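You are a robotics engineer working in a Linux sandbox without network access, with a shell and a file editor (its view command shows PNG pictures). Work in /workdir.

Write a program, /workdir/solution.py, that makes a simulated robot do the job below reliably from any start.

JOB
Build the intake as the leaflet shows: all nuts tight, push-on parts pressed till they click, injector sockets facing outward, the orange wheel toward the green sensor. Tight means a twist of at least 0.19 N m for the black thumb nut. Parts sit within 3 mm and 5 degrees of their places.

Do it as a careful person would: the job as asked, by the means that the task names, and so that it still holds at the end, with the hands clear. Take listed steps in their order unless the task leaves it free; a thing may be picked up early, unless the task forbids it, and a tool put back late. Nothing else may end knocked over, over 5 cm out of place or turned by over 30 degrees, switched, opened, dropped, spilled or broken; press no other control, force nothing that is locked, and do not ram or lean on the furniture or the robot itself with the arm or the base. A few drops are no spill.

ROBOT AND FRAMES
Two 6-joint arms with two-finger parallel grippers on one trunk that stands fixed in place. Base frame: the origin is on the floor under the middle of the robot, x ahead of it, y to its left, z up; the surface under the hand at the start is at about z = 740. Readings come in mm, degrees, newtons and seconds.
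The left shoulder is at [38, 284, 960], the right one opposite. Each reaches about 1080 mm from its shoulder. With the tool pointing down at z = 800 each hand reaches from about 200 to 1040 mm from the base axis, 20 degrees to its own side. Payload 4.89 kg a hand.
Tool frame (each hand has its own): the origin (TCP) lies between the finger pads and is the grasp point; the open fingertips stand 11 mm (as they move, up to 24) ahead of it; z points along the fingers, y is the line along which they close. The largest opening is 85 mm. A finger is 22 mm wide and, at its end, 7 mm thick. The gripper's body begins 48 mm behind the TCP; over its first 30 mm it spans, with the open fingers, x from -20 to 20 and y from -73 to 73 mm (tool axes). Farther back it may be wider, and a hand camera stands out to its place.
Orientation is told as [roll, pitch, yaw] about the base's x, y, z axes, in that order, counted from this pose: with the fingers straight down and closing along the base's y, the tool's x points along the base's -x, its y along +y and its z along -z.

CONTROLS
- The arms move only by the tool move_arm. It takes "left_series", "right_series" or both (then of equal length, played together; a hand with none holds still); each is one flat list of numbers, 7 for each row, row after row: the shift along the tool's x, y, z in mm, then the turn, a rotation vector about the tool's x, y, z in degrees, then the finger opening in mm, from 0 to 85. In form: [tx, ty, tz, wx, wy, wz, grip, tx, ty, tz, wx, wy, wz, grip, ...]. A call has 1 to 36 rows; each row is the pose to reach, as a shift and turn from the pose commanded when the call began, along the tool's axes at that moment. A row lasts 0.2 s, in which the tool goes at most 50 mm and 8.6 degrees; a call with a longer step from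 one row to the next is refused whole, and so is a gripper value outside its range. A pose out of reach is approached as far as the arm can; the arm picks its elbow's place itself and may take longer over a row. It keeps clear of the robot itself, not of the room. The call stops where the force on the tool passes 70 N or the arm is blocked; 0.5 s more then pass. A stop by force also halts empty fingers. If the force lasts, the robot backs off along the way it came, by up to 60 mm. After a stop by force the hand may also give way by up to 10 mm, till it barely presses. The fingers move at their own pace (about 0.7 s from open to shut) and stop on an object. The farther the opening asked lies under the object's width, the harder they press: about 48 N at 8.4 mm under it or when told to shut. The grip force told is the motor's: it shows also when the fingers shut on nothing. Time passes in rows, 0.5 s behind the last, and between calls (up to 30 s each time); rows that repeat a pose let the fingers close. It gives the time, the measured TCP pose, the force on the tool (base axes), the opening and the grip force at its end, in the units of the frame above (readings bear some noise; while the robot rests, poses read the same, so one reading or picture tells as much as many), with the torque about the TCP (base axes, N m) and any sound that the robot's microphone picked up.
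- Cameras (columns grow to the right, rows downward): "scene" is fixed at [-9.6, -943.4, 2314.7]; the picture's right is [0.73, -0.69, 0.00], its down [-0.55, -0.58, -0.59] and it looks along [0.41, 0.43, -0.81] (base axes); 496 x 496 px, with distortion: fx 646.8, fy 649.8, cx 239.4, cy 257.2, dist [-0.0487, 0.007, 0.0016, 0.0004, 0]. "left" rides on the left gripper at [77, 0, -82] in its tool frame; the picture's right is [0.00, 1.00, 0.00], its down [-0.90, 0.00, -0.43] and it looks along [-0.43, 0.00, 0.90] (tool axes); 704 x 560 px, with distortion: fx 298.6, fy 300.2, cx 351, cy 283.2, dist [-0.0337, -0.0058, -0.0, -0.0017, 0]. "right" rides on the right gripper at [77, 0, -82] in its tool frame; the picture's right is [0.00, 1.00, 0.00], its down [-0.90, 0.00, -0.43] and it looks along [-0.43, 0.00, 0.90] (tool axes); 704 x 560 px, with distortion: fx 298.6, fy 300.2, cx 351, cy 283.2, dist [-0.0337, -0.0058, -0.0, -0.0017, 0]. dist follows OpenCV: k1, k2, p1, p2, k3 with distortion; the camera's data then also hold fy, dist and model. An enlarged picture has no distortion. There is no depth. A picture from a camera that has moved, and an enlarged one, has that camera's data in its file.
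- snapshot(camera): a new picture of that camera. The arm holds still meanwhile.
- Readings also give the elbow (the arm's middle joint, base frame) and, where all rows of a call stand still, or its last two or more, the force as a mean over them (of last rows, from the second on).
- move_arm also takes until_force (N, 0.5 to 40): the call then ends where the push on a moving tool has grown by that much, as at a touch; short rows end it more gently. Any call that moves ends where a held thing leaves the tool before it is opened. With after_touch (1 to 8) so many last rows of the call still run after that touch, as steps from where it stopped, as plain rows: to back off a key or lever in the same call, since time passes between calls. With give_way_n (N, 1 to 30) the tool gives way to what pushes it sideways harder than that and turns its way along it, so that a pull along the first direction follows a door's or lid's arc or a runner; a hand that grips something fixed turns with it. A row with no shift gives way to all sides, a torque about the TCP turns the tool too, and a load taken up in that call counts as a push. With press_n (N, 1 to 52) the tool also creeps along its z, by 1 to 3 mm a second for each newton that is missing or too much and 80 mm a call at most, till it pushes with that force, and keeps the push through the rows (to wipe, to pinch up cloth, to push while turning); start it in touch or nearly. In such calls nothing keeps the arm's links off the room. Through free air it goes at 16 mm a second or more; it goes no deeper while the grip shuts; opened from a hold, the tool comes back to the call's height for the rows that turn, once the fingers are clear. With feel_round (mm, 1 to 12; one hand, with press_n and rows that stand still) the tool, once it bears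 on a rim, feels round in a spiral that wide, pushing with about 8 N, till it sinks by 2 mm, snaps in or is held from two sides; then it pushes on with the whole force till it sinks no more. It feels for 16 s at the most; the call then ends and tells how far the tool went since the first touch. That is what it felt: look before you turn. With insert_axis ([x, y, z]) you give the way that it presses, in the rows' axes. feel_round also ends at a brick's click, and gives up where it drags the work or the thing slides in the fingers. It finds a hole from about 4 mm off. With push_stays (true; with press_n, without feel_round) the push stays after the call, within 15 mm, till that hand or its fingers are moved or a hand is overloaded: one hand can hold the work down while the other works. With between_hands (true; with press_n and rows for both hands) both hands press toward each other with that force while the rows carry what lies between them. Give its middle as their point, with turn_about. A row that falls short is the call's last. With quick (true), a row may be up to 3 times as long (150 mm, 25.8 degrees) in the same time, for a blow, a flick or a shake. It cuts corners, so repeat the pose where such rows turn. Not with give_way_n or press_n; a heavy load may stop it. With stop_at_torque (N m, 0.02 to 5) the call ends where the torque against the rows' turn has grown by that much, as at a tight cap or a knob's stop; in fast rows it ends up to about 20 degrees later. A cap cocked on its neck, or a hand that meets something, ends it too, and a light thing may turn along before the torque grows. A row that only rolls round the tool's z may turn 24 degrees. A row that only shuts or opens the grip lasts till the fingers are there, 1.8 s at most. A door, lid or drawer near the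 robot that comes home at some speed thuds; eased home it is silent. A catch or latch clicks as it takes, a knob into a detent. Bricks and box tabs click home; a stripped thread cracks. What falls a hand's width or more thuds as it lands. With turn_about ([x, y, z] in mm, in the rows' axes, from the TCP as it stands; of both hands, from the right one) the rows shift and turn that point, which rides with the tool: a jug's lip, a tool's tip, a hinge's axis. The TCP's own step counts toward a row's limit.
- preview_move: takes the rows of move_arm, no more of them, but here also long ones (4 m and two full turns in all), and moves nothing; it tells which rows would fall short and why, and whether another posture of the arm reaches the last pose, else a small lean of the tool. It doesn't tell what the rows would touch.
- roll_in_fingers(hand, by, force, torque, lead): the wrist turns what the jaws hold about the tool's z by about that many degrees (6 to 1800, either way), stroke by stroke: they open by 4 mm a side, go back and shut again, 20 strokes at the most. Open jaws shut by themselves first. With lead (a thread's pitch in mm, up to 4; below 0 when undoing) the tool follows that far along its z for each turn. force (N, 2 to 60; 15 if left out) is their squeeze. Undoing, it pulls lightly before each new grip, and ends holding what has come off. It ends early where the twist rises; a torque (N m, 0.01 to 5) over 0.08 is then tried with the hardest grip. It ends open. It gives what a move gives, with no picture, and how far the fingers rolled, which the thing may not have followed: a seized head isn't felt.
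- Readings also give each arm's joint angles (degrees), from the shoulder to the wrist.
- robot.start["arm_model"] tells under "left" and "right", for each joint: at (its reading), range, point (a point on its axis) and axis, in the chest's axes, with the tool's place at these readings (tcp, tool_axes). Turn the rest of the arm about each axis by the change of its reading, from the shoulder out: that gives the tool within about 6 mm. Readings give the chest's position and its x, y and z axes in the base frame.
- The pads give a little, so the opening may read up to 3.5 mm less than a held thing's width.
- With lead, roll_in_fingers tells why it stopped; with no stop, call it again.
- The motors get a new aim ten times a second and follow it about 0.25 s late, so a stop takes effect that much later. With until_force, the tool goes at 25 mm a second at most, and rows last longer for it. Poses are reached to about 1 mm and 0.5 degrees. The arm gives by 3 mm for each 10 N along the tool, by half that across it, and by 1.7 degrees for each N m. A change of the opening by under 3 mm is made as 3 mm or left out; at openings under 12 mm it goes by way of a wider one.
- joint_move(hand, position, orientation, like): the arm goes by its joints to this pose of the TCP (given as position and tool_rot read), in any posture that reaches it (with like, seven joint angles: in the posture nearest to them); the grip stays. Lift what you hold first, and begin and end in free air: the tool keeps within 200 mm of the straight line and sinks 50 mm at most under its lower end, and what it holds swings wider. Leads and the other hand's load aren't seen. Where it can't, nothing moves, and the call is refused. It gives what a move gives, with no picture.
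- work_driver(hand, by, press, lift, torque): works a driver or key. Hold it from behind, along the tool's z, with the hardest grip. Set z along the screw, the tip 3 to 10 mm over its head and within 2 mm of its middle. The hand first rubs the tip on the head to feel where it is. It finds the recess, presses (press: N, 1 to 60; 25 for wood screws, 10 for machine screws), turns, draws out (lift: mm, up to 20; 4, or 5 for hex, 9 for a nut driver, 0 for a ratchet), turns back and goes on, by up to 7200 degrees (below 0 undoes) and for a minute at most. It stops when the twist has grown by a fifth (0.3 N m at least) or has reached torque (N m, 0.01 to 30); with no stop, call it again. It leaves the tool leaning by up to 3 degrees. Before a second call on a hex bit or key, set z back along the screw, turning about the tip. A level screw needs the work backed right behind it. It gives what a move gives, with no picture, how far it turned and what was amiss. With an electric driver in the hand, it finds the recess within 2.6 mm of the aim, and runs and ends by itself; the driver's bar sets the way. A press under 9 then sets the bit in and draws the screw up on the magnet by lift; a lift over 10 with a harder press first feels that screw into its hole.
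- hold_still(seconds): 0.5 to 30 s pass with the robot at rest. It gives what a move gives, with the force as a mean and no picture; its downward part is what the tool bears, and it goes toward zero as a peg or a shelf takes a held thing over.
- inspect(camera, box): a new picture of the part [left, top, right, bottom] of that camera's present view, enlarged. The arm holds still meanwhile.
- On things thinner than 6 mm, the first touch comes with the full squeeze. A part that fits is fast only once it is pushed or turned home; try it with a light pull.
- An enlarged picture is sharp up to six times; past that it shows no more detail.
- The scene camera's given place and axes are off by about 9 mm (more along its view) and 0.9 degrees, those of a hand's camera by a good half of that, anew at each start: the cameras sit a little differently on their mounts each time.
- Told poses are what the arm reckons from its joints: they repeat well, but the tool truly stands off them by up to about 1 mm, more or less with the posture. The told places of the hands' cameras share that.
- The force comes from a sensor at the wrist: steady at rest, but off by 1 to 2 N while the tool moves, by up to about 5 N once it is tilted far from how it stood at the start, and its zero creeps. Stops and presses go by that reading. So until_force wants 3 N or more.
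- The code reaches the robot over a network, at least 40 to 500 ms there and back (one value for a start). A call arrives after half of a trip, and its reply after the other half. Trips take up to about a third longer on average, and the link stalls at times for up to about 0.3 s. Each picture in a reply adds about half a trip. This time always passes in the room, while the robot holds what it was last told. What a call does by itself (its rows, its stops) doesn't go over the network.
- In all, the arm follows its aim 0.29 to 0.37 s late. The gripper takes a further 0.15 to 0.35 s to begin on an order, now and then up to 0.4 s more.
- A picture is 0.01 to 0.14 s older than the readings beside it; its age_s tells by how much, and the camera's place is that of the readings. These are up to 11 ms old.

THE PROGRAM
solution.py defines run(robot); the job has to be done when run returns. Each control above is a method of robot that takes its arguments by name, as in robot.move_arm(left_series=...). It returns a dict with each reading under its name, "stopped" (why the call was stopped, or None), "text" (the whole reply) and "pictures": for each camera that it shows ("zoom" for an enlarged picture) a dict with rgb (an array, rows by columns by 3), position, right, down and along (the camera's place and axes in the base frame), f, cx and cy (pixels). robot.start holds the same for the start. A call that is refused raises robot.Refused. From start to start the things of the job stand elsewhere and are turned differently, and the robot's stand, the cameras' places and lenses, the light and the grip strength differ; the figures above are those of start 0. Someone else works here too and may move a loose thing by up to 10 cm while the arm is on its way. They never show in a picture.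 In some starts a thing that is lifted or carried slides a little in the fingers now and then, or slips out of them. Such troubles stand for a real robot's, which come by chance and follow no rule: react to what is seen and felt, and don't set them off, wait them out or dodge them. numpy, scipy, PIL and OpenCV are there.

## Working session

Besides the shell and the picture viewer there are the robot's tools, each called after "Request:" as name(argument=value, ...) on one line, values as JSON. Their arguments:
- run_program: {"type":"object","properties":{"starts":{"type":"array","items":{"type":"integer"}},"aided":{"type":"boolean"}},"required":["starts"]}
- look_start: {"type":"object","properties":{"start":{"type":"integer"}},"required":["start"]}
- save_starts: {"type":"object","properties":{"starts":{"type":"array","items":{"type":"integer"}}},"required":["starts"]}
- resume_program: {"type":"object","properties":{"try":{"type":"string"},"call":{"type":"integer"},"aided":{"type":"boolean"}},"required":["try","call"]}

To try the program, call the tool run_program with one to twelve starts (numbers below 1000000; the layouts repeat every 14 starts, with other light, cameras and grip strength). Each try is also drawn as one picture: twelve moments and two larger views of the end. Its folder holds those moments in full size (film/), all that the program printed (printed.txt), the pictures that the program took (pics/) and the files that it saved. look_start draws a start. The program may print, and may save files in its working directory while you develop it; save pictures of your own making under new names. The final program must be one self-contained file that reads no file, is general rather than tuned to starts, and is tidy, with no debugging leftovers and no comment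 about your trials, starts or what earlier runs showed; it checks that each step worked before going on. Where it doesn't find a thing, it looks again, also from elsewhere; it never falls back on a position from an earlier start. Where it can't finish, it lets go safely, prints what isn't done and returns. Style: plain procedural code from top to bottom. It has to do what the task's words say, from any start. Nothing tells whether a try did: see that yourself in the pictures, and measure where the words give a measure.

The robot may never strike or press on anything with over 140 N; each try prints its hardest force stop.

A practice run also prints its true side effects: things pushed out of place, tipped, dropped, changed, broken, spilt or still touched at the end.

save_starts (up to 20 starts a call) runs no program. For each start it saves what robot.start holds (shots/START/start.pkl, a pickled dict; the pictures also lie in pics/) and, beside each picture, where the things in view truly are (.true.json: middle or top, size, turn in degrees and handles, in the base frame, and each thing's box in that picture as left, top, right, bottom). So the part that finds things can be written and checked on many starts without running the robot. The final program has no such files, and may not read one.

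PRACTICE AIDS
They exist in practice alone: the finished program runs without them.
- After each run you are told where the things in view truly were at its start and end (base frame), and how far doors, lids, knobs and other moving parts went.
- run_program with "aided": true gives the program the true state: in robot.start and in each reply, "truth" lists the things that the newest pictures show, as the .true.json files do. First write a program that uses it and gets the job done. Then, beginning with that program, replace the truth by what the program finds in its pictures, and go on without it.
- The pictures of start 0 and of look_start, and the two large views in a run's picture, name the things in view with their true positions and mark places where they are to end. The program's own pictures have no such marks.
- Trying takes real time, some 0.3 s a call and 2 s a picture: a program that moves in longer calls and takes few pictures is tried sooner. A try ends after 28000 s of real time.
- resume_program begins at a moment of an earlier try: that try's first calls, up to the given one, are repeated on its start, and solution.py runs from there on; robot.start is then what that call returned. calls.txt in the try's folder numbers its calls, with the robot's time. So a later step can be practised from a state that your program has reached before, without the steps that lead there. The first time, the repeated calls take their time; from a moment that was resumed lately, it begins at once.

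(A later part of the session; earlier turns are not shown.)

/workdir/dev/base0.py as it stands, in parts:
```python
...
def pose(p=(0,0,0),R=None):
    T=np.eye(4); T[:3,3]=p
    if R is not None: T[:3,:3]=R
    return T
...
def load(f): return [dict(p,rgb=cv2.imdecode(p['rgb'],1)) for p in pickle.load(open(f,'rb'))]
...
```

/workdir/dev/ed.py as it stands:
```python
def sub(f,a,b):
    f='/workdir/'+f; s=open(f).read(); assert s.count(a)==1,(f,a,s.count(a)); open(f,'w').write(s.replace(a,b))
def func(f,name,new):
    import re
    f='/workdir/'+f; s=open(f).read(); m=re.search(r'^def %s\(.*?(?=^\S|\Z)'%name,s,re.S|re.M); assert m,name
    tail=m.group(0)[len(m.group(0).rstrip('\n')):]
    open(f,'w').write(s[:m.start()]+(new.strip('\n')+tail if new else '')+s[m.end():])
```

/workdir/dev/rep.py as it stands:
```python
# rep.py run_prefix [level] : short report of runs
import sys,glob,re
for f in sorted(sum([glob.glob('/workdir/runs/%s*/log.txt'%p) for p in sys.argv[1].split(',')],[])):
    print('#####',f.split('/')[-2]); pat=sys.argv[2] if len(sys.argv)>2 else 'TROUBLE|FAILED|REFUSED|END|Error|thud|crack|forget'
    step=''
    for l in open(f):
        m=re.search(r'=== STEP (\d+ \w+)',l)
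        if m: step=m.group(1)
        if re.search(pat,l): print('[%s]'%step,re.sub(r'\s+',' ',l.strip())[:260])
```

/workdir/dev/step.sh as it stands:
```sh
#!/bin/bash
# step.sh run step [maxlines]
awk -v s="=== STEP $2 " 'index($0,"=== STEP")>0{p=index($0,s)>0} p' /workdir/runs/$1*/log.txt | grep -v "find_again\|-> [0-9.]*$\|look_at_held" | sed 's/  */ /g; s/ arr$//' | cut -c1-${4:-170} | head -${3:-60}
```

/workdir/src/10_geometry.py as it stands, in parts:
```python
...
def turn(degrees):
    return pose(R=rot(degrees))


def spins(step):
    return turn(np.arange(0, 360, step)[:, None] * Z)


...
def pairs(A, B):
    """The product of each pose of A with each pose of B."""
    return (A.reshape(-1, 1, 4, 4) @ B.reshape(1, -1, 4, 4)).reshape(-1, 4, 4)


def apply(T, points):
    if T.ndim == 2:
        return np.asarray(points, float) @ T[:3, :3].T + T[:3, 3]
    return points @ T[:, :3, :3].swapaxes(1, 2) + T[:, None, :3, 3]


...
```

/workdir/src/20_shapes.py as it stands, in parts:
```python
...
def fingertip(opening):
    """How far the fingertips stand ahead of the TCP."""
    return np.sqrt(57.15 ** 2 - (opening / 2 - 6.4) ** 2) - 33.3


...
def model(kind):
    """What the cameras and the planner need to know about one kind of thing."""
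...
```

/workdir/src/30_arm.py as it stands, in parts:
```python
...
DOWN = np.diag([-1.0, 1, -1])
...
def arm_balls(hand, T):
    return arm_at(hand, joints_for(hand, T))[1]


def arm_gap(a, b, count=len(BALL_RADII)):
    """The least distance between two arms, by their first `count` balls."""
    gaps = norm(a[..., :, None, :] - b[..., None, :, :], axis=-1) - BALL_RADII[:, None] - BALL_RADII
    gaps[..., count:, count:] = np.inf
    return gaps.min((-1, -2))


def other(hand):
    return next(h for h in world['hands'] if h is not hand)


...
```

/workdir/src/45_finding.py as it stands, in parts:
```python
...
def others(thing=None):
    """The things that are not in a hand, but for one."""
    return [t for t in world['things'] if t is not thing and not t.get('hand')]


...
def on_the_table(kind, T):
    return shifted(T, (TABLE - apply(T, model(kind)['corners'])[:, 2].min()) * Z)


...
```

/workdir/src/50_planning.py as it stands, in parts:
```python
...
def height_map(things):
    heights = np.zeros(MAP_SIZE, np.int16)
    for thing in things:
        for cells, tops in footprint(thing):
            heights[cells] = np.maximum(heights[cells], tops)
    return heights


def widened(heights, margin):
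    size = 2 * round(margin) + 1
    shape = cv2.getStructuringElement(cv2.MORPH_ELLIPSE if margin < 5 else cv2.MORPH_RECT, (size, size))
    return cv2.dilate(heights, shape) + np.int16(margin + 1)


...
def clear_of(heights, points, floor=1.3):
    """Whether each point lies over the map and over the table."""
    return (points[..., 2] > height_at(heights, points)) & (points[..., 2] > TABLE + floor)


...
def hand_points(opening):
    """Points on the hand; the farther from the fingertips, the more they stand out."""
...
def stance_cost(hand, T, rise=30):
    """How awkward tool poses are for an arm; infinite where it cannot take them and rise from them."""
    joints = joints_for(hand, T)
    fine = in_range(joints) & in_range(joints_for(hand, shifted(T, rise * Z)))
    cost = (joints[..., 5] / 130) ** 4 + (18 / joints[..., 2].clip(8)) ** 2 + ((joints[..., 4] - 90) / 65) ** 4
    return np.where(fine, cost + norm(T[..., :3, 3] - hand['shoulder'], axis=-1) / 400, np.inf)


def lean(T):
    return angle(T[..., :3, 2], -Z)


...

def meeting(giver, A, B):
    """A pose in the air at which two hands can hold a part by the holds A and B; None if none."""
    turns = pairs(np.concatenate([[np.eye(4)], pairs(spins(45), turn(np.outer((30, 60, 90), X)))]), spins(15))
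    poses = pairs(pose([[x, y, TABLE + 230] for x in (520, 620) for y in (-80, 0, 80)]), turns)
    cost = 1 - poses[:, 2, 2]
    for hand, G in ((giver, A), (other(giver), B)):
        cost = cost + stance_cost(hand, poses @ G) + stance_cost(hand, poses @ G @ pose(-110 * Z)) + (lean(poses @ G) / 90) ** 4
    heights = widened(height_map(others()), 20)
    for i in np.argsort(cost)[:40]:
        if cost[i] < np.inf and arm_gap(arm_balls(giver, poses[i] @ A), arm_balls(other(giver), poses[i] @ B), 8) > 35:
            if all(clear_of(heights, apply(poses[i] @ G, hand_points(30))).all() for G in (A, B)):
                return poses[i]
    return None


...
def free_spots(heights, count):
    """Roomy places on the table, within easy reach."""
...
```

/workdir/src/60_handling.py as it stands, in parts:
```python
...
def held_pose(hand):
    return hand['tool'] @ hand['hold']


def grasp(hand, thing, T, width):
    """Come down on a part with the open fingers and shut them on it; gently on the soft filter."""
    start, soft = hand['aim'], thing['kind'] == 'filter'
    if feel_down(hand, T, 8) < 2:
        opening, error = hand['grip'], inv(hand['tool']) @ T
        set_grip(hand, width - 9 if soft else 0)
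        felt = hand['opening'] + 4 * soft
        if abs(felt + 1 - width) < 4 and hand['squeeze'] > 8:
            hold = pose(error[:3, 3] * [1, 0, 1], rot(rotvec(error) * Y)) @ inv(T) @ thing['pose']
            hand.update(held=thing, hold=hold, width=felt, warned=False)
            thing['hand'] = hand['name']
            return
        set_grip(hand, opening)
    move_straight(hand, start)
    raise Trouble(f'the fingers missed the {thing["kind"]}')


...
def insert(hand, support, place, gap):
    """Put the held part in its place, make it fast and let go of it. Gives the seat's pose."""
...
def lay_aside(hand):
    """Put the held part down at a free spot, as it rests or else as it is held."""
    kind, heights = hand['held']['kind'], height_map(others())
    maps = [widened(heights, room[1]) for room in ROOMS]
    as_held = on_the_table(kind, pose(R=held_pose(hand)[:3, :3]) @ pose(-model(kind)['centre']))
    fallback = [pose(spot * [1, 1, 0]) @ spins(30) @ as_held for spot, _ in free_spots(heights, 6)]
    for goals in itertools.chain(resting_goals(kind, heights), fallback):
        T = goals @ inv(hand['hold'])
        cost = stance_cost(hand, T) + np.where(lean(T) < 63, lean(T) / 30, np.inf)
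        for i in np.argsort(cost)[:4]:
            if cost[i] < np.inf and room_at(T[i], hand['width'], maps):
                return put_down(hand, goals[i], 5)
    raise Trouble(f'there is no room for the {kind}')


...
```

```bash
cd /workdir && python - <<'P'
import sys; sys.path.insert(0,'dev')
from ed import *
func('src/50_planning.py','meeting','''def meeting(giver, A, B):
    """A pose in the air at which two hands can hold a part by the holds A and B, and draw back from it; None if none."""
    turns = pairs(np.concatenate([[np.eye(4)], pairs(spins(45), turn(np.outer((30, 60, 90), X)))]), spins(15))
    poses = pairs(pose([[x, y, TABLE + 230] for x in (520, 620) for y in (-80, 0, 80)]), turns)
    stances = [(hand, np.array([poses @ G, poses @ G @ pose(-110 * Z)])) for hand, G in ((giver, A), (other(giver), B))]
    cost = 4 * (1 - poses[:, 2, 2]) + sum(stance_cost(hand, T).sum(0) + (lean(T[0]) / 90) ** 4 for hand, T in stances)
    heights = widened(height_map(others()), 20)
    for i in np.argsort(cost)[:min(150, np.isfinite(cost).sum())]:
        a, b = (arm_balls(hand, T[:, i]) for hand, T in stances)
        if arm_gap(a[:, None], b, 8).min() > 75 and all(clear_of(heights, apply(T[0, i], hand_points(30))).all() for _, T in stances):
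            return poses[i]
    return None
''')
sub('src/60_handling.py','''    """Put the held part down at a free spot, as it rests or else as it is held."""''','''    """Put the held part down at a free spot, as it rests or else as it hangs in the upright hand."""''')
sub('src/60_handling.py','''    as_held = on_the_table(kind, pose(R=held_pose(hand)[:3, :3]) @ pose(-model(kind)['centre']))
    fallback = [pose(spot * [1, 1, 0]) @ spins(30) @ as_held for spot, _ in free_spots(heights, 6)]
''','''    hanging = pose(R=DOWN) @ hand['hold']
    lowest = min(apply(hanging, model(kind)['corners'])[:, 2].min(), -fingertip(hand['width']) - 3)
    fallback = [pose(spot - lowest * Z) @ spins(30) @ hanging for spot, _ in free_spots(heights, 6)]
''')
P
sed -n '/^def arm_at/,/^def in_range/p' src/30_arm.py | head -5; dev/step.sh 020_start29 9 150 190 | grep -v "route_for\|-> leg"
```

```text
def arm_at(hand, joints):
    """The tool poses for joint angles, and the centres of the balls that stand for the arm."""
    side, (pan, lift, elbow, bend, swing, roll) = hand['side'], np.radians(joints).T
    ahead = np.stack([np.cos(pan), -side * np.sin(pan), 0 * pan], -1)
    inward = -side * np.cross(Z, ahead)
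 495 1517.2 === STEP 9 blue trumpet cpu 256
 496 1520.0 examine blue trumpet[1026. -576. 767.] leg[right w50 (6, 4, 0) last=True cost10.8]
 499 1524.3 search blue trumpet [499] 6 1.69(0.82)@1025,-576,767/0 1.66(0.81)@1025,-576,767/0 1.08(0.33)@1032,-577,763/85 1.04(0.30)@1037,-574,763/84 0.99(0.34)@1032,-579,767/180
 499 1524.3 fit blue trumpet v [499] q0.82 [-0. 0. 0.] [ 0. -0. -0.3]
 499 1524.3 fit blue trumpet v [499] q0.83 [0. 0. 0.] [ 0. -0. -0.2]
 499 1524.3 -> True
 499 1524.3 pick_up blue trumpet[1025. -576. 767.] leg[right w50 (6, 4, 0) last=True cost10.7]
 501 1528.2 fit blue trumpet v [501] q0.74 [0.1 0.3 0. ] [ 0. -0. 0.]
 501 1528.2 grasp right blue trumpet[1025. -576. 767.] [1022.8 -576.1 801.5]l15 50
 503 1533.6 grip 0 -> 49.6 force 53.2
 506 1542.6 DROP blue trumpet over [-96.9 -35.7 134.8]
 507 1545.0 TROUBLE the blue trumpet slipped out
 507 1545.0 lose blue trumpet[ 720. -212. 899.]
 508 1547.6 === STEP 9 blue trumpet cpu 257
 508 1547.6 look_for blue trumpet
 512 1555.5 search blue trumpet [510, 512] 0 
 512 1555.5 search blue trumpet [510, 512] 0 
 512 1555.5 search_perched blue trumpet[ 720. -212. 899.] (dict,dict) n21 130
 512 1555.5 search blue trumpet [510, 512] 13 0.97(0.29)@800,-225,819/135 0.92(0.27)@799,-218,804/65 0.86(0.28)@783,-169,862/60 0.83(0.28)@802,-221,821/62 0.82(0.31)@791,-218,815/68
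 512 1555.5 check_doubtful blue trumpet n8
 512 1555.5 examine blue trumpet[ 800. -225. 819.]
 515 1564.8 search blue trumpet [515] 0 
 515 1564.8 search blue trumpet [514] 0 
 518 1570.3 search blue trumpet [515, 518] 0 
 518 1570.3 search blue trumpet [517] 0 
 518 1570.3 search_perched blue trumpet[ 800. -225. 819.] (dict,dict) n21 25
 518 1570.3 search blue trumpet [515, 518] 13 1.10(0.37)@792,-217,820/43 1.09(0.30)@799,-218,816/147 1.07(0.40)@800,-212,812/61 1.02(0.30)@793,-220,803/56 0.97(0.28)@789,-217,812/81
 522 1583.5 search blue trumpet [515, 518, 522] 0 
 522 1583.5 search blue trumpet [521] 0 
 522 1583.5 search_perched blue trumpet[ 792. -217. 820.] (dict,dict,dict) n21 25
 522 1583.5 search blue trumpet [515, 518, 522] 13 1.14(0.31)@800,-215,810/102 1.13(0.27)@785,-222,817/80 0.99(0.33)@798,-215,814/43 0.92(0.35)@795,-218,820/43 0.88(0.30)@783,-221,822/98
 522 1583.5 fit blue trumpet v [515, 518, 522] q0.30 [ 0. -0. -0.] [-0.1 -0.1 0. ]
 522 1583.5 fit blue trumpet v [515, 518, 522] q0.31 [ 0. -0. 0.] [0. 0. 0.]
 522 1583.5 -> True
 523 1595.1 examine blue trumpet[ 800. -215. 810.] leg[right w42 (6, 4, 0) last=False cost5.1]
 526 1598.2 search blue trumpet [526] 0 
 526 1598.2 search blue trumpet [525] 0 
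 529 1603.6 search blue trumpet [526, 529] 0 
 529 1603.6 search blue trumpet [528] 0 
 529 1603.6 search_perched blue trumpet[ 800. -215. 810.] (dict,dict) n21 25
 529 1603.6 search blue trumpet [526, 529] 13 1.15(0.33)@795,-216,816/137 1.15(0.35)@788,-220,831/174 1.06(0.35)@759,-204,853/62 1.05(0.33)@790,-219,820/73 0.98(0.32)@809,-249,818/83
 533 1618.2 search blue trumpet [526, 529, 533] 0 
 533 1618.2 search blue trumpet [532] 0 
 533 1618.2 search_perched blue trumpet[ 795. -216. 816.] (dict,dict,dict) n21 25
 533 1618.2 search blue trumpet [526, 529, 533] 13 1.09(0.33)@791,-207,821/116 1.07(0.33)@795,-216,816/137 1.06(0.33)@791,-218,817/74 0.93(0.32)@799,-210,804/81 0.92(0.31)@785,-229,827/75
 533 1618.2 fit blue trumpet v [526, 529, 533] q0.33 [-0.1 0.1 0. ] [ 0.1 -0. 0.1]
 533 1618.2 fit blue trumpet v [526, 529, 533] q0.33 [1. 0.7 0.8] [-1.1 -0.2 2.3]
 533 1618.2 -> True
 533 1618.2 pick_up blue trumpet[ 792. -206. 821.] leg[right w42 (6, 4, 0) last=False cost6.5]
 535 1633.0 fit blue trumpet v [535] q0.30 [-2.1 1. -0. ] [-0. -0. 0.4]
 535 1633.0 TROUBLE the blue trumpet is no longer at its place
 535 1633.0 === STEP 9 blue trumpet cpu 290
 535 1633.0 examine blue trumpet[ 792. -206. 821.] leg[right w42 (6, 4, 0) last=False cost6.5]
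 538 1636.1 search blue trumpet [538] 0 
 538 1636.1 search blue trumpet [537] 0 
 541 1640.7 search blue trumpet [538, 541] 0 
 541 1640.7 search blue trumpet [540] 0 
 541 1640.7 search_perched blue trumpet[ 792. -206. 821.] (dict,dict) n21 25
 541 1640.7 search blue trumpet [538, 541] 13 1.23(0.40)@795,-216,816/53 1.17(0.30)@788,-214,819/69 1.11(0.41)@770,-159,858/137 1.08(0.30)@804,-225,813/72 1.02(0.34)@798,-203,810/53
 545 1654.6 search blue trumpet [538, 541, 545] 0 
 545 1654.6 search blue trumpet [544] 0 
 545 1654.6 search_perched blue trumpet[ 795. -216. 816.] (dict,dict,dict) n21 25
 545 1654.6 search blue trumpet [538, 541, 545] 13 1.18(0.33)@793,-212,823/132 1.18(0.30)@790,-219,818/63 1.17(0.32)@800,-219,810/100 1.08(0.31)@788,-214,819/70 1.04(0.28)@804,-239,813/85
 545 1654.6 fit blue trumpet v [538, 541, 545] q0.33 [ 0. -0. -0.1] [ 0.2 -0.3 0.2]
 545 1654.6 fit blue trumpet v [538, 541, 545] q0.33 [ 0.1 -0.1 -0.1] [ 0. -0.5 0.2]
 545 1654.6 -> True
 545 1654.6 pick_up blue trumpet[ 793. -212. 823.] leg[right w42 (6, 4, 0) last=False cost8.8]
 547 1667.7 fit blue trumpet v [547] q0.34 [ 0.5 -0.7 0. ] [-0. -0. 0.2]
 547 1667.7 TROUBLE the blue trumpet is no longer at its place
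 547 1667.7 === STEP 9 blue trumpet cpu 304
 547 1667.7 examine blue trumpet[ 793. -212. 823.] leg[right w42 (6, 4, 0) last=False cost8.8]
 550 1670.7 search blue trumpet [550] 0 
 550 1670.7 search blue trumpet [549] 0 
 553 1676.2 search blue trumpet [550, 553] 0 
 553 1676.2 search blue trumpet [552] 0 
 553 1676.2 search_perched blue trumpet[ 793. -212. 823.] (dict,dict) n21 25
 553 1676.2 search blue trumpet [550, 553] 13 1.10(0.29)@802,-225,816/58 1.06(0.39)@796,-154,860/131 1.04(0.30)@803,-171,841/113 0.97(0.34)@789,-215,828/116 0.93(0.36)@793,-213,814/51
 557 1690.3 search blue trumpet [550, 553, 557] 0 
 557 1690.3 search blue trumpet [556] 0 
 557 1690.3 search_perched blue trumpet[ 802. -225. 816.] (dict,dict,dict) n21 25
 557 1690.3 search blue trumpet [550, 553, 557] 13 1.07(0.31)@788,-221,822/102 0.99(0.29)@802,-226,816/57 0.98(0.28)@791,-222,816/82 0.95(0.26)@804,-211,815/108 0.90(0.31)@787,-213,818/136
 557 1690.3 fit blue trumpet v [550, 553, 557] q0.33 [-0.1 -0.3 -1.2] [ 0.5 0.2 -2.2]
 557 1690.3 fit blue trumpet v [550, 553, 557] q0.34 [-0.1 -0.1 0.1] [ 0. -0.1 -0.2]
 557 1690.3 -> True
 557 1690.3 pick_up blue trumpet[ 788. -221. 821.] leg[left w42 (6, 4, 0) last=False cost13.8]
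 562 1717.1 fit blue trumpet v [562] q0.33 [ 0.5 -1.4 0. ] [-0. 0. 0.4]
 562 1717.1 TROUBLE the blue trumpet is no longer at its place
 562 1717.1 === STEP 9 blue trumpet cpu 321
 562 1717.1 examine blue trumpet[ 788. -221. 821.] leg[right w42 (6, 4, 0) last=False cost5.7]
 567 1731.6 search blue trumpet [567] 0 
 567 1731.6 search blue trumpet [566] 0 
 570 1737.1 search blue trumpet [567, 570] 0 
 570 1737.1 search blue trumpet [569] 0 
 570 1737.1 search_perched blue trumpet[ 788. -221. 821.] (dict,dict) n21 25
 570 1737.1 search blue trumpet [567, 570] 13 1.14(0.31)@799,-222,816/130 1.11(0.31)@793,-216,828/150 1.11(0.42)@793,-223,827/46 1.11(0.31)@799,-224,820/73 1.10(0.31)@805,-213,812/67
 574 1751.7 search blue trumpet [567, 570, 574] 0 
 574 1751.7 search blue trumpet [573] 0 
 574 1751.7 search_perched blue trumpet[ 799. -222. 816.] (dict,dict,dict) n21 25
 574 1751.7 search blue trumpet [567, 570, 574] 13 1.09(0.32)@785,-214,818/74 0.91(0.31)@799,-219,813/119 0.89(0.37)@796,-173,822/76 0.88(0.36)@801,-220,819/46 0.85(0.32)@799,-215,811/136
 574 1751.7 fit blue trumpet v [567, 570, 574] q0.31 [0.2 0.4 0.1] [-1.2 -0.9 -0.5]
 574 1751.7 fit blue trumpet v [567, 570, 574] q0.32 [ 0.1 -0.6 -1. ] [-0.3 -0.2 -0.1]
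 574 1751.7 -> True
 574 1751.7 pick_up blue trumpet[ 785. -214. 817.] leg[right w50 (6, 4, 0) last=True cost13.2]
 578 1769.9 fit blue trumpet v [578] q0.27 [-1.8 1.9 0. ] [-0. -0. -0.1]
 578 1769.9 grasp right blue trumpet[ 785. -214. 817.] [ 800.7 -241.9 829.7]l58 50
 580 1775.4 grip 0 -> 8.0 force 54.0
 581 1778.8 grip 62.0 -> 62.4 force 0.1
 582 1780.3 TROUBLE the fingers missed the blue trumpet
 582 1780.3 === STEP 9 blue trumpet cpu 335
 582 1780.3 examine blue trumpet[ 785. -214. 817.] leg[right w50 (6, 4, 0) last=True cost13.2]
 585 1782.6 search blue trumpet [585] 0 
 585 1782.6 search blue trumpet [584] 0 
 588 1789.3 search blue trumpet [585, 588] 0 
 588 1789.3 search blue trumpet [587] 0 
 588 1789.3 search_perched blue trumpet[ 785. -214. 817.] (dict,dict) n21 25
 588 1789.3 search blue trumpet [585, 588] 13 1.25(0.35)@787,-210,814/86 1.15(0.32)@797,-217,815/113 1.10(0.36)@791,-208,814/96 1.09(0.36)@785,-210,816/84 1.09(0.37)@804,-214,811/82
 591 1798.6 search blue trumpet [585, 588, 591] 0 
 591 1798.6 search blue trumpet [590] 0 
 591 1798.6 search_perched blue trumpet[ 787. -210. 814.] (dict,dict,dict) n21 25
 591 1798.6 search blue trumpet [585, 588, 591] 13 1.20(0.34)@802,-208,809/82 1.15(0.32)@805,-222,809/75 1.12(0.33)@789,-206,816/94 1.08(0.31)@793,-223,814/40 1.05(0.31)@808,-214,806/81
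 591 1798.6 fit blue trumpet v [585, 588, 591] q0.34 [ 0.1 1.2 -1.4] [-2.5 0.5 -0.7]
 591 1798.6 fit blue trumpet v [585, 588, 591] q0.33 [-0.5 0. -1.2] [-2.9 0.9 1.2]
 591 1798.6 -> True
 591 1798.6 pick_up blue trumpet[ 802. -207. 806.] leg[right w50 (2.5, 1.2, 3) last=True cost24.1]
 595 1816.8 fit blue trumpet v [595] q0.36 [-0.1 -0.4 -0. ] [ 0. -0. -0.]
 595 1816.8 grasp right blue trumpet[ 802. -207. 806.] [ 796.2 -244.1 818.7]l62 50
```

```bash
cd /workdir && python dev/sv.py 020_start29 510k 512r 515r 518r 522r 535r
```

```text
(no output)
```

View /workdir/v/a.png

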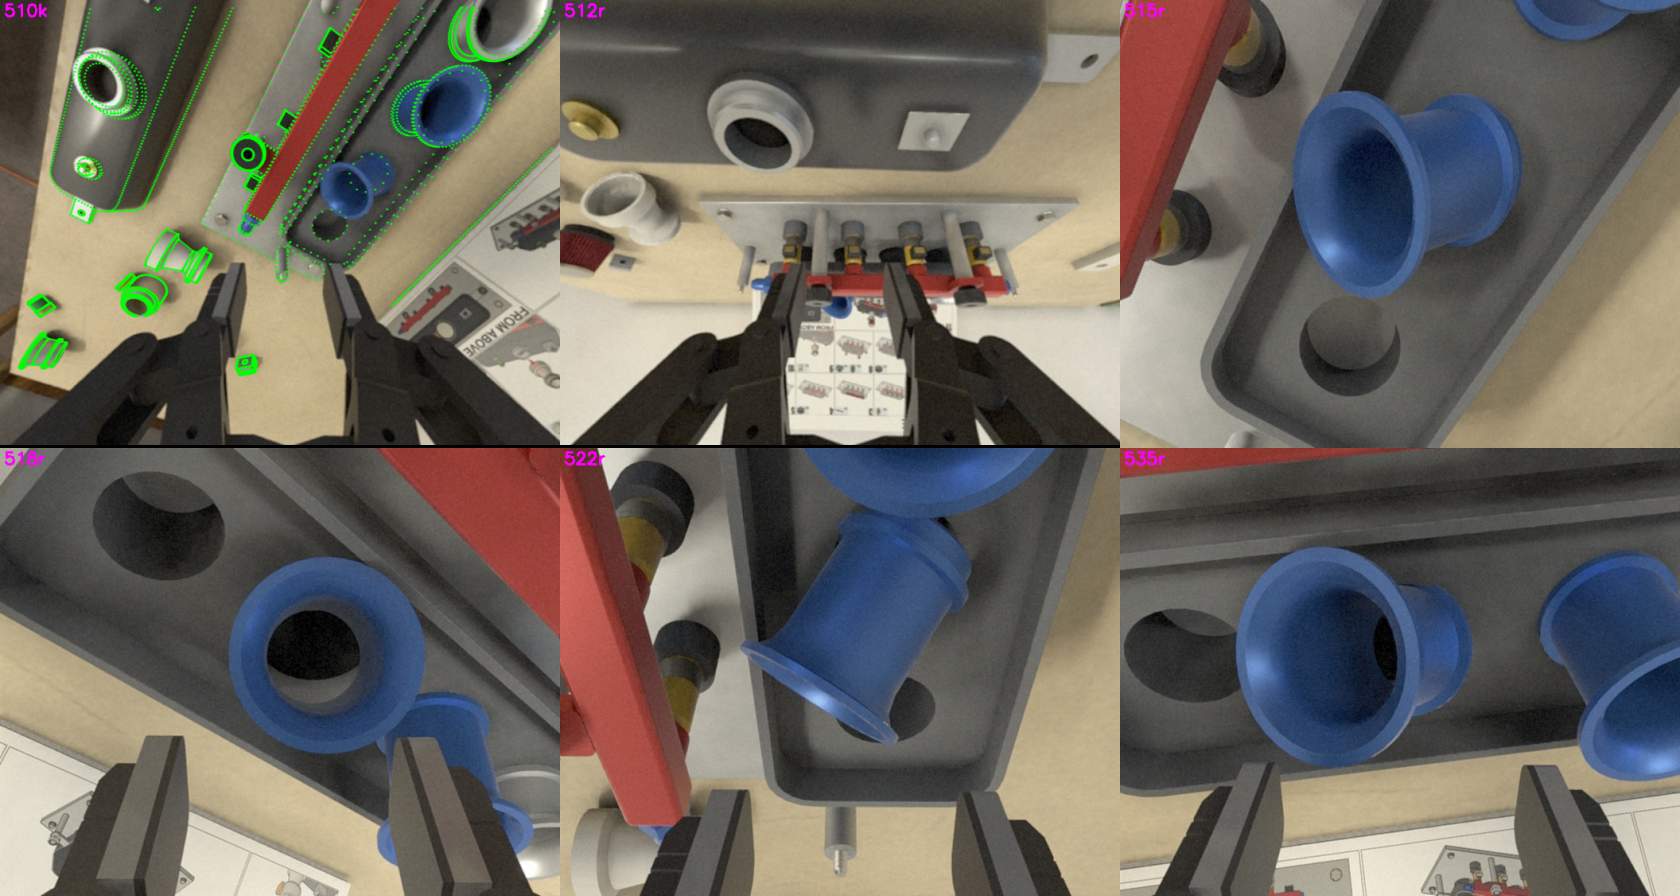

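```bash
cd /workdir && dev/step.sh 020_start29 18 60 190 | grep -v "route_for\|-> leg"; python dev/rep.py 020_start41 'TROUBLE|SLIP|Error'; python dev/rep.py 020_start30 'TROUBLE|SLIP|Error'
```

```text
1306 3738.2 === STEP 18 filter cpu 594
1306 3738.2 examine filter[ 772. -544. 767.] leg[right w48 (6, 4, 0) last=True cost4.0]
1309 3743.6 search filter [1309] 2 1.39(0.69)@772,-544,767/0 1.37(0.67)@772,-544,767/0
1309 3743.6 fit filter v [1309] q0.69 [ 0. -0. 0.] [-0. -0. -0.2]
1309 3743.6 fit filter v [1309] q0.69 [ 0. -0. 0.] [-0. -0. -0.1]
1309 3743.6 -> True
1309 3743.6 pick_up filter[ 772. -544. 767.] leg[right w48 (6, 4, 0) last=True cost4.0]
1311 3747.1 fit filter v [1311] q0.78 [-0.2 -0.1 -0. ] [-0. -0. 0.]
1311 3747.1 grasp right filter[ 772. -544. 767.] [ 771.6 -544.2 801.1]l0 48.00
1313 3752.3 grip 39.0 -> 42.8 force 23.8
1315 3756.6 DROP filter table [ 19.7 -418.4 69.2]
1316 3759.1 TROUBLE the filter slipped out
1316 3759.1 lose filter[ 836. -590. 834.]
1317 3761.7 === STEP 18 filter cpu 596
1317 3761.7 look_for filter
1321 3769.9 search filter [1319, 1321] 0 
1321 3769.9 search filter [1319, 1321] 0 
1321 3769.9 search_perched filter[ 836. -590. 834.] (dict,dict) n21 130
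1321 3769.9 search filter [1319, 1321] 13 1.32(0.50)@751,-543,768/179 1.14(0.39)@747,-539,768/154 1.08(0.37)@751,-546,767/168 1.04(0.36)@748,-545,770/160 1.01(0.35)@754,-544,767/166
1321 3769.9 check_doubtful filter n5
1321 3769.9 examine filter[ 751. -543. 768.]
1324 3779.1 search filter [1324] 1 1.42(0.68)@751,-543,767/179
1324 3779.1 fit filter v [1324] q0.68 [ 0. -0. 0.1] [-0. -0. -0.]
1324 3779.1 fit filter v [1324] q0.68 [ 0. -0. 0.1] [-0. -0. -0.1]
1324 3779.1 -> True
1325 3783.3 examine filter[ 751. -543. 767.] leg[right w57 (6, 4, 0) last=False cost9.2]
1328 3788.2 search filter [1328] 1 1.47(0.70)@751,-542,767/179
1328 3788.2 fit filter v [1328] q0.70 [-0. 0. 0.1] [-0. -0. -0.7]
1328 3788.2 fit filter v [1328] q0.70 [0. 0. 0.1] [-0. -0. -0.5]
1328 3788.2 -> True
1328 3788.2 pick_up filter[ 751. -542. 767.] leg[right w57 (6, 4, 0) last=False cost9.3]
1330 3793.9 fit filter v [1330] q0.45 [-0.5 -0.2 0.1] [ 0. 0. -0.]
1330 3793.9 grasp right filter[ 751. -542. 767.] [ 758.9 -539.1 788.7]l50 57.20
1332 3799.8 grip 48.2 -> 52.4 force 19.2
1333 3801.6 put_down right [ 536.8 -228.4 770.5]l82 6
1337 3810.8 fit filter v [1337] q0.53 [-0.9 -0.1 0.6] [-0. 0.1 -0. ]
1337 3810.8 fit filter v [1337] q0.54 [-1.6 0.1 1.2] [-0. 0. -0.1]
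1343 3825.1 examine filter[ 561. -215. 767.] leg[right w48 (6, 4, 0) last=False cost9.6]
1346 3830.8 search filter [1346] 4 1.12(0.65)@559,-215,767/96 1.12(0.65)@559,-215,767/96 0.61(0.31)@553,-216,767/98 0.57(0.37)@561,-220,767/98
1346 3830.8 fit filter v [1346] q0.65 [0. 0. 0.] [ 0. -0. -0.]
1346 3830.8 fit filter v [1346] q0.65 [0. 0. 0.] [-0. -0. -0.]
1346 3830.8 -> True
1346 3830.8 pick_up filter[ 559. -215. 767.] leg[right w48 (6, 4, 0) last=False cost9.4]
1348 3835.6 fit filter v [1348] q0.61 [-0.1 -0.2 -0. ] [-0. 0. -0.]
1348 3835.6 grasp right filter[ 559. -216. 767.] [ 585.3 -200.7 772.9]l43 48.00
1350 3840.8 grip 39.0 -> 48.4 force 44.1
1351 3843.2 grip 60.0 -> 60.0 force 0.0
1352 3844.8 TROUBLE the fingers missed the filter
##### 020_start41
[3 injector] 173 396.1 TROUBLE the injector is no longer at its place
[3 injector] 178 407.6 TROUBLE the injector is no longer at its place
[3 injector] 187 435.2 TROUBLE the injector is no longer at its place
##### 020_start30
```

```bash
cd /workdir && python - <<'P'
import sys; sys.path.insert(0,'dev')
from ed import *
sub('src/60_handling.py',"felt = hand['opening'] + 4 * soft","felt = np.clip(width - 1, hand['opening'], hand['opening'] + 4 * soft)")
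P
dev/step.sh 020_start41 3 70 190 | grep -v "route_for\|-> leg"
```

```text
 165 371.1 === STEP 3 injector cpu 83
 166 376.3 examine injector[955. -3. 748.] leg[left w52 (6, 4, 0) last=False cost6.3]
 171 389.2 search injector [171] 20 1.55(0.86)@953,-0,748/90 1.54(0.85)@953,-0,748/90 1.53(0.83)@953,-0,748/90 1.34(0.69)@952,-0,748/89 1.20(0.80)@943,1,748/90
 171 389.2 fit injector v [171] q0.85 [-0.1 0. -0. ] [0. 0.1 0. ]
 171 389.2 fit injector v [171] q0.85 [-0. 0. -0.] [0. 0. 0.]
 171 389.2 -> True
 171 389.2 pick_up injector[953. -0. 748.] leg[left w52 (6, 4, 0) last=False cost6.4]
 173 396.1 fit injector v [173] q0.00 [0. 0. 0.] [-0. 0. 0.]
 173 396.1 TROUBLE the injector is no longer at its place
 173 396.1 === STEP 3 injector cpu 90
 173 396.1 examine injector[953. -0. 748.] leg[left w52 (6, 4, 0) last=False cost6.7]
 176 400.3 search injector [176] 21 1.53(0.85)@953,0,748/90 1.53(0.84)@953,0,748/90 1.46(0.79)@953,0,748/91 1.31(0.68)@952,0,748/89 1.17(0.81)@943,1,748/90
 176 400.3 fit injector v [176] q0.84 [-0. 0. -0.] [0. 0. 0.]
 176 400.3 fit injector v [176] q0.84 [-0. 0. -0.] [0. 0. 0.]
 176 400.3 -> True
 176 400.3 pick_up injector[953. 0. 748.] leg[left w52 (6, 4, 0) last=False cost6.4]
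 178 407.6 fit injector v [178] q0.00 [0. 0. 0.] [0. 0. 0.]
 178 407.6 TROUBLE the injector is no longer at its place
 178 407.6 === STEP 3 injector cpu 97
 178 407.6 examine injector[953. 0. 748.] leg[left w52 (6, 4, 0) last=False cost6.5]
 181 411.8 search injector [181] 23 1.50(0.83)@953,-0,748/90 1.50(0.83)@953,-0,748/90 1.45(0.79)@953,-0,748/90 1.34(0.70)@952,-1,748/88 1.17(0.77)@943,1,748/90
 181 411.8 fit injector v [181] q0.83 [-0. -0. -0.] [-0. 0. -0.]
 181 411.8 fit injector v [181] q0.83 [-0. 0. -0.] [0. 0. 0.]
 181 411.8 -> True
 181 411.8 pick_up injector[953. -0. 748.] leg[right w30 (6, 4, 0) last=False cost7.3]
 187 435.2 fit injector v [187] q0.00 [0. 0. 0.] [ 0. -0. -0.]
 187 435.2 TROUBLE the injector is no longer at its place
 187 435.2 === STEP 3 injector cpu 104
 187 435.2 examine injector[953. -0. 748.] leg[left w52 (6, 4, 0) last=False cost6.7]
 193 454.1 search injector [193] 19 1.55(0.86)@953,-0,748/90 1.54(0.86)@953,-0,748/90 1.48(0.83)@953,-0,748/91 1.32(0.70)@952,-0,748/90 1.14(0.79)@943,1,748/91
 193 454.1 fit injector v [193] q0.86 [-0. 0. -0.] [0. 0. 0.]
 193 454.1 fit injector v [193] q0.86 [-0. 0. -0.] [ 0. -0. -0.]
 193 454.1 -> True
 193 454.1 pick_up injector[953. -0. 748.] leg[left w52 (6, 4, 0) last=False cost6.6]
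 195 462.6 fit injector v [195] q0.00 [0. 0. 0.] [ 0. -0. 0.]
 195 462.6 grasp left injector[953. -0. 748.] [949.4 0.4 763.9]l18 52.27
 197 467.6 grip 0 -> 51.8 force 58.4
 198 469.3 put_down left [606.8 311.4 748.5]l90 6
 202 476.7 fit injector v [202] q0.85 [-1. -0. 1.1] [ 0. -0.3 -0. ]
 202 476.7 fit injector v [202] q0.89 [-1.5 0. 1.6] [ 0. -0.6 -0. ]
 202 476.7 fit injector v [202] q0.85 [-0. 0. 0.] [ 0. -0.1 -0. ]
 202 476.7 fit injector v [202] q0.87 [-0.1 -0. 0.1] [ 0. -0.1 0. ]
 208 490.3 examine injector[605. 285. 748.] leg[left w17 (6, 4, 0) last=True H cost3.6]
 211 494.5 search injector [211] 7 1.55(0.85)@605,284,748/89 1.54(0.85)@605,284,748/89 1.54(0.86)@605,284,748/89 1.46(0.82)@605,284,748/89 0.97(0.45)@603,277,748/91
 211 494.5 fit injector v [211] q0.85 [-0. -0. -0.] [-0.1 -0.2 -0. ]
 211 494.5 fit injector v [211] q0.85 [ 0. -0. -0.] [-0.1 -0.2 0. ]
 211 494.5 -> True
 211 494.5 pick_up injector[605. 284. 748.] leg[left w17 (6, 4, 0) last=True H cost3.7]
 213 498.9 fit injector v [213] q0.86 [ 0.1 0.4 -0. ] [-0. 0. -0.]
 213 498.9 grasp left injector[605. 284. 748.] [604.2 302.4 766.7]l2 17.00
```

```bash
cd /workdir && cat dev/t_perch.py; python dev/rep.py 020_start29,020_start35 'DROP|TROUBLE|FAILED' | awk '!/no .* is to be seen/' | cut -c1-120 | uniq -f3 | head -100
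```

```text
# offline smoke test of the perched search: parts at their seats in recorded views
exec(open('/workdir/dev/sv.py').read().split("if __name__")[0])
V,F=stream('017_start26')
for f in F:
    if f['top']=='check_seated' and f['fit'] in sys.argv[1:]:
        v=getview(V,f['ids'][0]); known=[t for t in v['things'] if not t.get('hand') and norm(t['pose'][:3,3]-f['T'][:3,3])>5]
        thing=dict(kind=f['fit'],pose=shifted(f['T']@turn(60*X),[10,-8,0])); t0=time.process_time()
        r=search_perched(thing,[v],known,25); c=apply(f['T'],model(f['fit'])['centre'])
        print(f['fit'],[(round(m,2),round(q,2),(apply(T,model(f['fit'])['centre'])-c).round(),angle(T[:3,2],Z).round()) for m,q,T in r[:2]],round(time.process_time()-t0,1))
##### 020_start29
[1 injector] 94 252.0 DROP injector over [-128.5 -128.4 107.3]
[1 injector] 95 254.3 TROUBLE the injector slipped out
[2 injector] 188 478.6 DROP injector over [-117.6 -38.3 98.2]
[2 injector] 189 481.1 TROUBLE the injector slipped out
[2 injector] 205 522.6 TROUBLE the injector cannot be taken from where it lies
[2 injector] 215 574.2 TROUBLE the injector cannot be taken from where it lies
[4 rail] 311 823.7 DROP rail table [-40. 237.8 73.1]
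[4 rail] 312 826.2 TROUBLE the rail slipped out
[5 nut] 361 944.1 DROP nut over [-110. 175.9 72.2]
[5 nut] 362 946.7 TROUBLE the nut slipped out
[7 silver] 445 1425.8 DROP silver trumpet table [-216.4 -515.6 46.1]
[7 silver] 446 1428.3 TROUBLE the silver trumpet slipped out
[9 blue] 506 1542.6 DROP blue trumpet over [-96.9 -35.7 134.8]
[9 blue] 507 1545.0 TROUBLE the blue trumpet slipped out
[9 blue] 535 1633.0 TROUBLE the blue trumpet is no longer at its place
[9 blue] 547 1667.7 TROUBLE the blue trumpet is no longer at its place
[9 blue] 562 1717.1 TROUBLE the blue trumpet is no longer at its place
[9 blue] 582 1780.3 TROUBLE the fingers missed the blue trumpet
[9 blue] 629 1879.1 TROUBLE the blue trumpet does not sit right
[9 blue] 652 1942.1 TROUBLE the fingers missed the blue trumpet
[9 blue] 674 1999.3 TROUBLE the fingers missed the blue trumpet
[9 blue] 692 2054.8 TROUBLE the fingers missed the blue trumpet
[9 blue] 712 2105.5 TROUBLE the blue trumpet is not where it seemed to be
[9 blue] 741 2208.4 TROUBLE the blue trumpet is no longer at its place
[9 blue] 756 2259.6 TROUBLE the blue trumpet is no longer at its place
[9 blue] 756 2259.6 FAILED ('blue trumpet', 'base', (0, -32, 38.5))
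[10 silver] 787 2334.1 DROP silver trumpet table [-174.7 202.4 29.4]
[10 silver] 788 2336.7 TROUBLE the silver trumpet slipped out
[12 nut] 855 2479.8 DROP nut table [-170.9 201.6 41.4]
[12 nut] 856 2482.2 TROUBLE the nut slipped out
[13 nut] 934 2806.9 DROP nut table [-202. -80.3 29.9]
[13 nut] 935 2809.4 TROUBLE the nut slipped out
[14 grey] 1029 3150.1 DROP grey sensor over [-16.6 132.6 132. ]
[14 grey] 1030 3152.7 TROUBLE the grey sensor slipped out
[15 green] 1106 3322.4 DROP green sensor table [-202.4 -79.5 68.8]
[15 green] 1107 3324.9 TROUBLE the green sensor slipped out
[16 restrictor] 1202 3522.2 DROP restrictor table [-202. -18.9 56.6]
[16 restrictor] 1203 3524.6 TROUBLE the restrictor slipped out
[17 throttle] 1265 3655.5 DROP throttle table [-120.6 -349.5 25.4]
[17 throttle] 1266 3657.9 TROUBLE the throttle slipped out
[18 filter] 1315 3756.6 DROP filter table [ 19.7 -418.4 69.2]
[18 filter] 1316 3759.1 TROUBLE the filter slipped out
[18 filter] 1352 3844.8 TROUBLE the fingers missed the filter
[18 filter] 1361 3861.7 TROUBLE the fingers missed the filter
[18 filter] 1371 3884.8 TROUBLE the fingers missed the filter
[18 filter] 1381 3904.6 TROUBLE the fingers missed the filter
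[18 filter] 1390 3921.1 TROUBLE the fingers missed the filter
[18 filter] 1402 3954.1 TROUBLE the fingers missed the filter
[18 filter] 1413 3981.6 TROUBLE the fingers missed the filter
[18 filter] 1422 3998.4 TROUBLE the fingers missed the filter
[18 filter] 1432 4021.4 TROUBLE the fingers missed the filter
[18 filter] 1442 4040.8 TROUBLE the fingers missed the filter
[18 filter] 1451 4057.9 TROUBLE the fingers missed the filter
[18 filter] 1451 4057.9 FAILED ('filter', 'cover', (0, 0, 126.6))
##### 020_start35
[0 injector] 58 182.9 DROP injector table [-214.4 -118.3 99.5]
[0 injector] 59 185.4 TROUBLE the injector slipped out
[2 injector] 177 461.2 DROP injector table [-235.7 85.4 169.6]
[2 injector] 178 463.8 TROUBLE the injector slipped out
[2 injector] 231 634.5 TROUBLE the injector is not where it seemed to be
[3 injector] 493 1349.4 FAILED ('injector', 'base', (-78, -96, 16))
[4 rail] 504 1377.0 DROP rail table [-71.7 453. 62. ]
[4 rail] 505 1379.7 TROUBLE the rail slipped out
[5 nut] 541 1458.2 DROP nut table [-184.8 324.9 37.4]
[5 nut] 542 1460.6 TROUBLE the nut slipped out
[5 nut] 557 1497.6 TROUBLE the nut slipped out
[6 nut] 612 1800.0 DROP nut table [-125.1 195.5 32.5]
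[6 nut] 613 1802.4 TROUBLE the nut slipped out
[8 blue] 680 2094.1 DROP blue trumpet table [-213.7 -383.8 31.8]
[8 blue] 681 2096.8 TROUBLE the blue trumpet slipped out
[9 blue] 846 2482.3 FAILED ('blue trumpet', 'base', (0, -32, 38.5))
[10 silver] 857 2509.4 DROP silver trumpet over [-105.3 157.7 94.2]
[10 silver] 858 2511.9 TROUBLE the silver trumpet slipped out
[14 grey] 1046 3228.8 DROP grey sensor table [-200.2 -84.1 51.6]
[14 grey] 1047 3231.4 TROUBLE the grey sensor slipped out
[15 green] 1140 3414.1 DROP green sensor table [-202.9 -102.2 54.8]
[15 green] 1141 3416.6 TROUBLE the green sensor slipped out
[15 green] 1268 3736.9 FAILED ('green sensor', 'cover', (0, -82, 45))
[16 restrictor] 1297 3806.6 DROP restrictor over [ 10.3 -192.1 107.6]
[16 restrictor] 1298 3809.1 TROUBLE the restrictor slipped out
[17 throttle] 1355 3938.2 DROP throttle table [ -80.4 -484.6 23.7]
[17 throttle] 1356 3940.6 TROUBLE the throttle slipped out
[18 filter] 1419 4076.1 DROP filter table [ -31.5 -235.9 119. ]
[18 filter] 1420 4078.6 TROUBLE the filter slipped out
[18 filter] 1570 4467.5 FAILED ('filter', 'cover', (0, 0, 126.6))
```

```bash
cd /workdir && python - <<'P'
import pickle,glob,numpy as np
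np.set_printoptions(precision=0,suppress=True)
seen={}
for f in sorted(glob.glob('runs/0*/ck0.pkl')):
    n=int(f.split('start')[1].split('/')[0])%14
    try: c=pickle.load(open(f,'rb'))
    except Exception as e: continue
    b=[t for t in c['things'] if t['kind']=='base'][0]['pose'][:2,3]
    P=np.array([t['pose'][:2,3] for t in c['things'] if t['kind'] not in('base','leaflet')])
    seen[n]=(c['table'].ravel(),b,P.min(0),P.max(0))
for n in sorted(seen): print(n,*seen[n])
P
python dev/rep.py 013,014,015,016,017,018,019,020 'SLIP' | grep -v '^####' | cut -c1-230
```

```text
0 [ 500. -819. 1195.  475.] [ 808. -171.] [ 533. -662.] [971. 351.]
1 [ 500. -815. 1195.  475.] [ 808. -170.] [ 545. -638.] [1026.  361.]
2 [ 600. -815. 1300.  480.] [ 908. -170.] [ 614. -709.] [1032.  361.]
3 [ 445. -770. 1140.  525.] [ 756. -121.] [ 490. -649.] [964. 359.]
4 [ 450. -670. 1145.  625.] [757. -20.] [ 483. -549.] [922. 468.]
5 [ 450. -520. 1140.  775.] [757. 127.] [ 530. -377.] [874. 559.]
6 [ 545. -820. 1235.  475.] [ 856. -170.] [ 596. -661.] [1049.  343.]
7 [ 500. -715. 1190.  575.] [807. -70.] [ 508. -578.] [958. 431.]
8 [ 450. -770. 1150.  525.] [ 759. -120.] [ 477. -566.] [934. 380.]
9 [ 550. -620. 1240.  675.] [858.  30.] [ 552. -506.] [1000.  552.]
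10 [ 550. -670. 1240.  625.] [858. -20.] [ 637. -437.] [1006.  442.]
11 [ 350. -620. 1045.  675.] [657.  29.] [ 377. -376.] [860. 488.]
12 [ 450. -715. 1135.  580.] [758. -69.] [ 483. -592.] [871. 407.]
13 [ 545. -715. 1245.  575.] [857. -70.] [ 611. -531.] [965. 394.]
[15 green] 954 2434.5 SLIP left at [706. -67.2 823.9] rel base [-202.2 103. 83.6] pick ('green sensor', [671.0, -224.0, 765.0], 2424.6) w 0.0 41.9 thud ['put_down']
[15 green] 969 2471.0 SLIP right at [756.8 -1.2 849.3] rel base [-151.4 169. 109. ] pick ('green sensor', [757.0, -1.0, 766.0], 2463.1) w 0.0 42.4 None ['put_down']
[15 green] 983 2509.7 SLIP left at [690.6 135.5 796.9] rel base [-217.6 305.7 56.6] pick ('green sensor', [724.0, -20.0, 765.0], 2498.7) w 0.0 47.4 None ['put_down']
[10 silver] 395 1138.5 SLIP right at [ 750.6 -265.2 866.3] rel base [ -55.4 -194.8 126.1] pick ('silver trumpet', [711.0, -309.0, 785.0], 1130.0) w 26.5 1.7 None ['insert', 'line_up']
[15 green] 574 1790.1 SLIP right at [ 563.6 -222.4 810.3] rel base [-242.4 -152. 70.1] pick ('green sensor', [539.0, -299.0, 767.0], 1781.2) w 0.0 51.3 None ['put_down']
[14 grey] 465 1443.5 SLIP right at [ 511.5 -250. 792. ] rel base [-248. -129.6 51.7] pick ('grey sensor', [511.0, -250.0, 767.0], 1437.9) w 0.0 35.6 None []
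[15 green] 502 1500.5 SLIP right at [ 598.4 -510.8 838.9] rel base [-161.1 -390.4 98.6] pick ('green sensor', [598.0, -511.0, 765.0], 1493.1) w 0.0 46.7 None ['put_down']
[4 rail] 200 436.1 SLIP left at [708.1 233.2 800.3] rel base [-150. 253.6 60.2] pick ('rail', [708.0, 233.0, 775.0], 430.4) w 0.0 39.2 None []
[12 nut] 384 1054.8 SLIP left at [823.8 333. 820. ] rel base [-34.3 353.4 79.9] pick ('nut', [786.0, 427.0, 768.0], 1047.2) w 0.0 42.5 None ['insert', 'line_up']
[12 nut] 394 1073.3 SLIP left at [887.9 293.9 821.3] rel base [ 29.8 314.3 81.2] pick ('nut', [899.0, 374.0, 768.0], 1065.5) w 0.0 42.3 None ['insert', 'line_up']
[16 restrictor] 616 1667.2 SLIP right at [ 740.3 -246.1 795.8] rel base [-117.8 -225.7 55.7] pick ('restrictor', [740.0, -246.0, 771.0], 1661.3) w 35.2 0.0 None []
[1 injector] 137 358.9 SLIP left at [632.3 340. 820.9] rel base [-23. 309.8 80.8] pick ('injector', [571.0, 450.0, 768.0], 350.0) w 0.0 40.7 None ['hand_over']
[17 throttle] 630 1805.4 SLIP right at [ 656.6 -211.1 792.8] rel base [-201.3 -241.2 52.8] pick ('throttle', [656.0, -211.0, 769.0], 1799.6) w 38.7 12.5 None []
[9 blue] 672 1995.0 SLIP right at [ 795.9 -171.8 835.1] rel base [-11.8 -1.8 95.1] pick ('blue trumpet', [796.0, -171.0, 834.0], 1989.4) w 0.0 43.2 None ['pick_up', 'grasp']
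[5 nut] 557 1497.6 SLIP left at [702.8 34.8 876.7] rel base [-104.5 104.9 137.7] pick ('nut', [627.0, 264.0, 768.0], 1486.4) w 0.0 35.7 None ['insert', 'line_up']
[17 throttle] 1406 4048.8 SLIP right at [806. -69.9 961.3] rel base [ -1.8 0.5 222. ] pick ('throttle', [711.0, -566.0, 768.0], 3982.6) w 29.6 0.0 None ['press_on_top', 'press']
```

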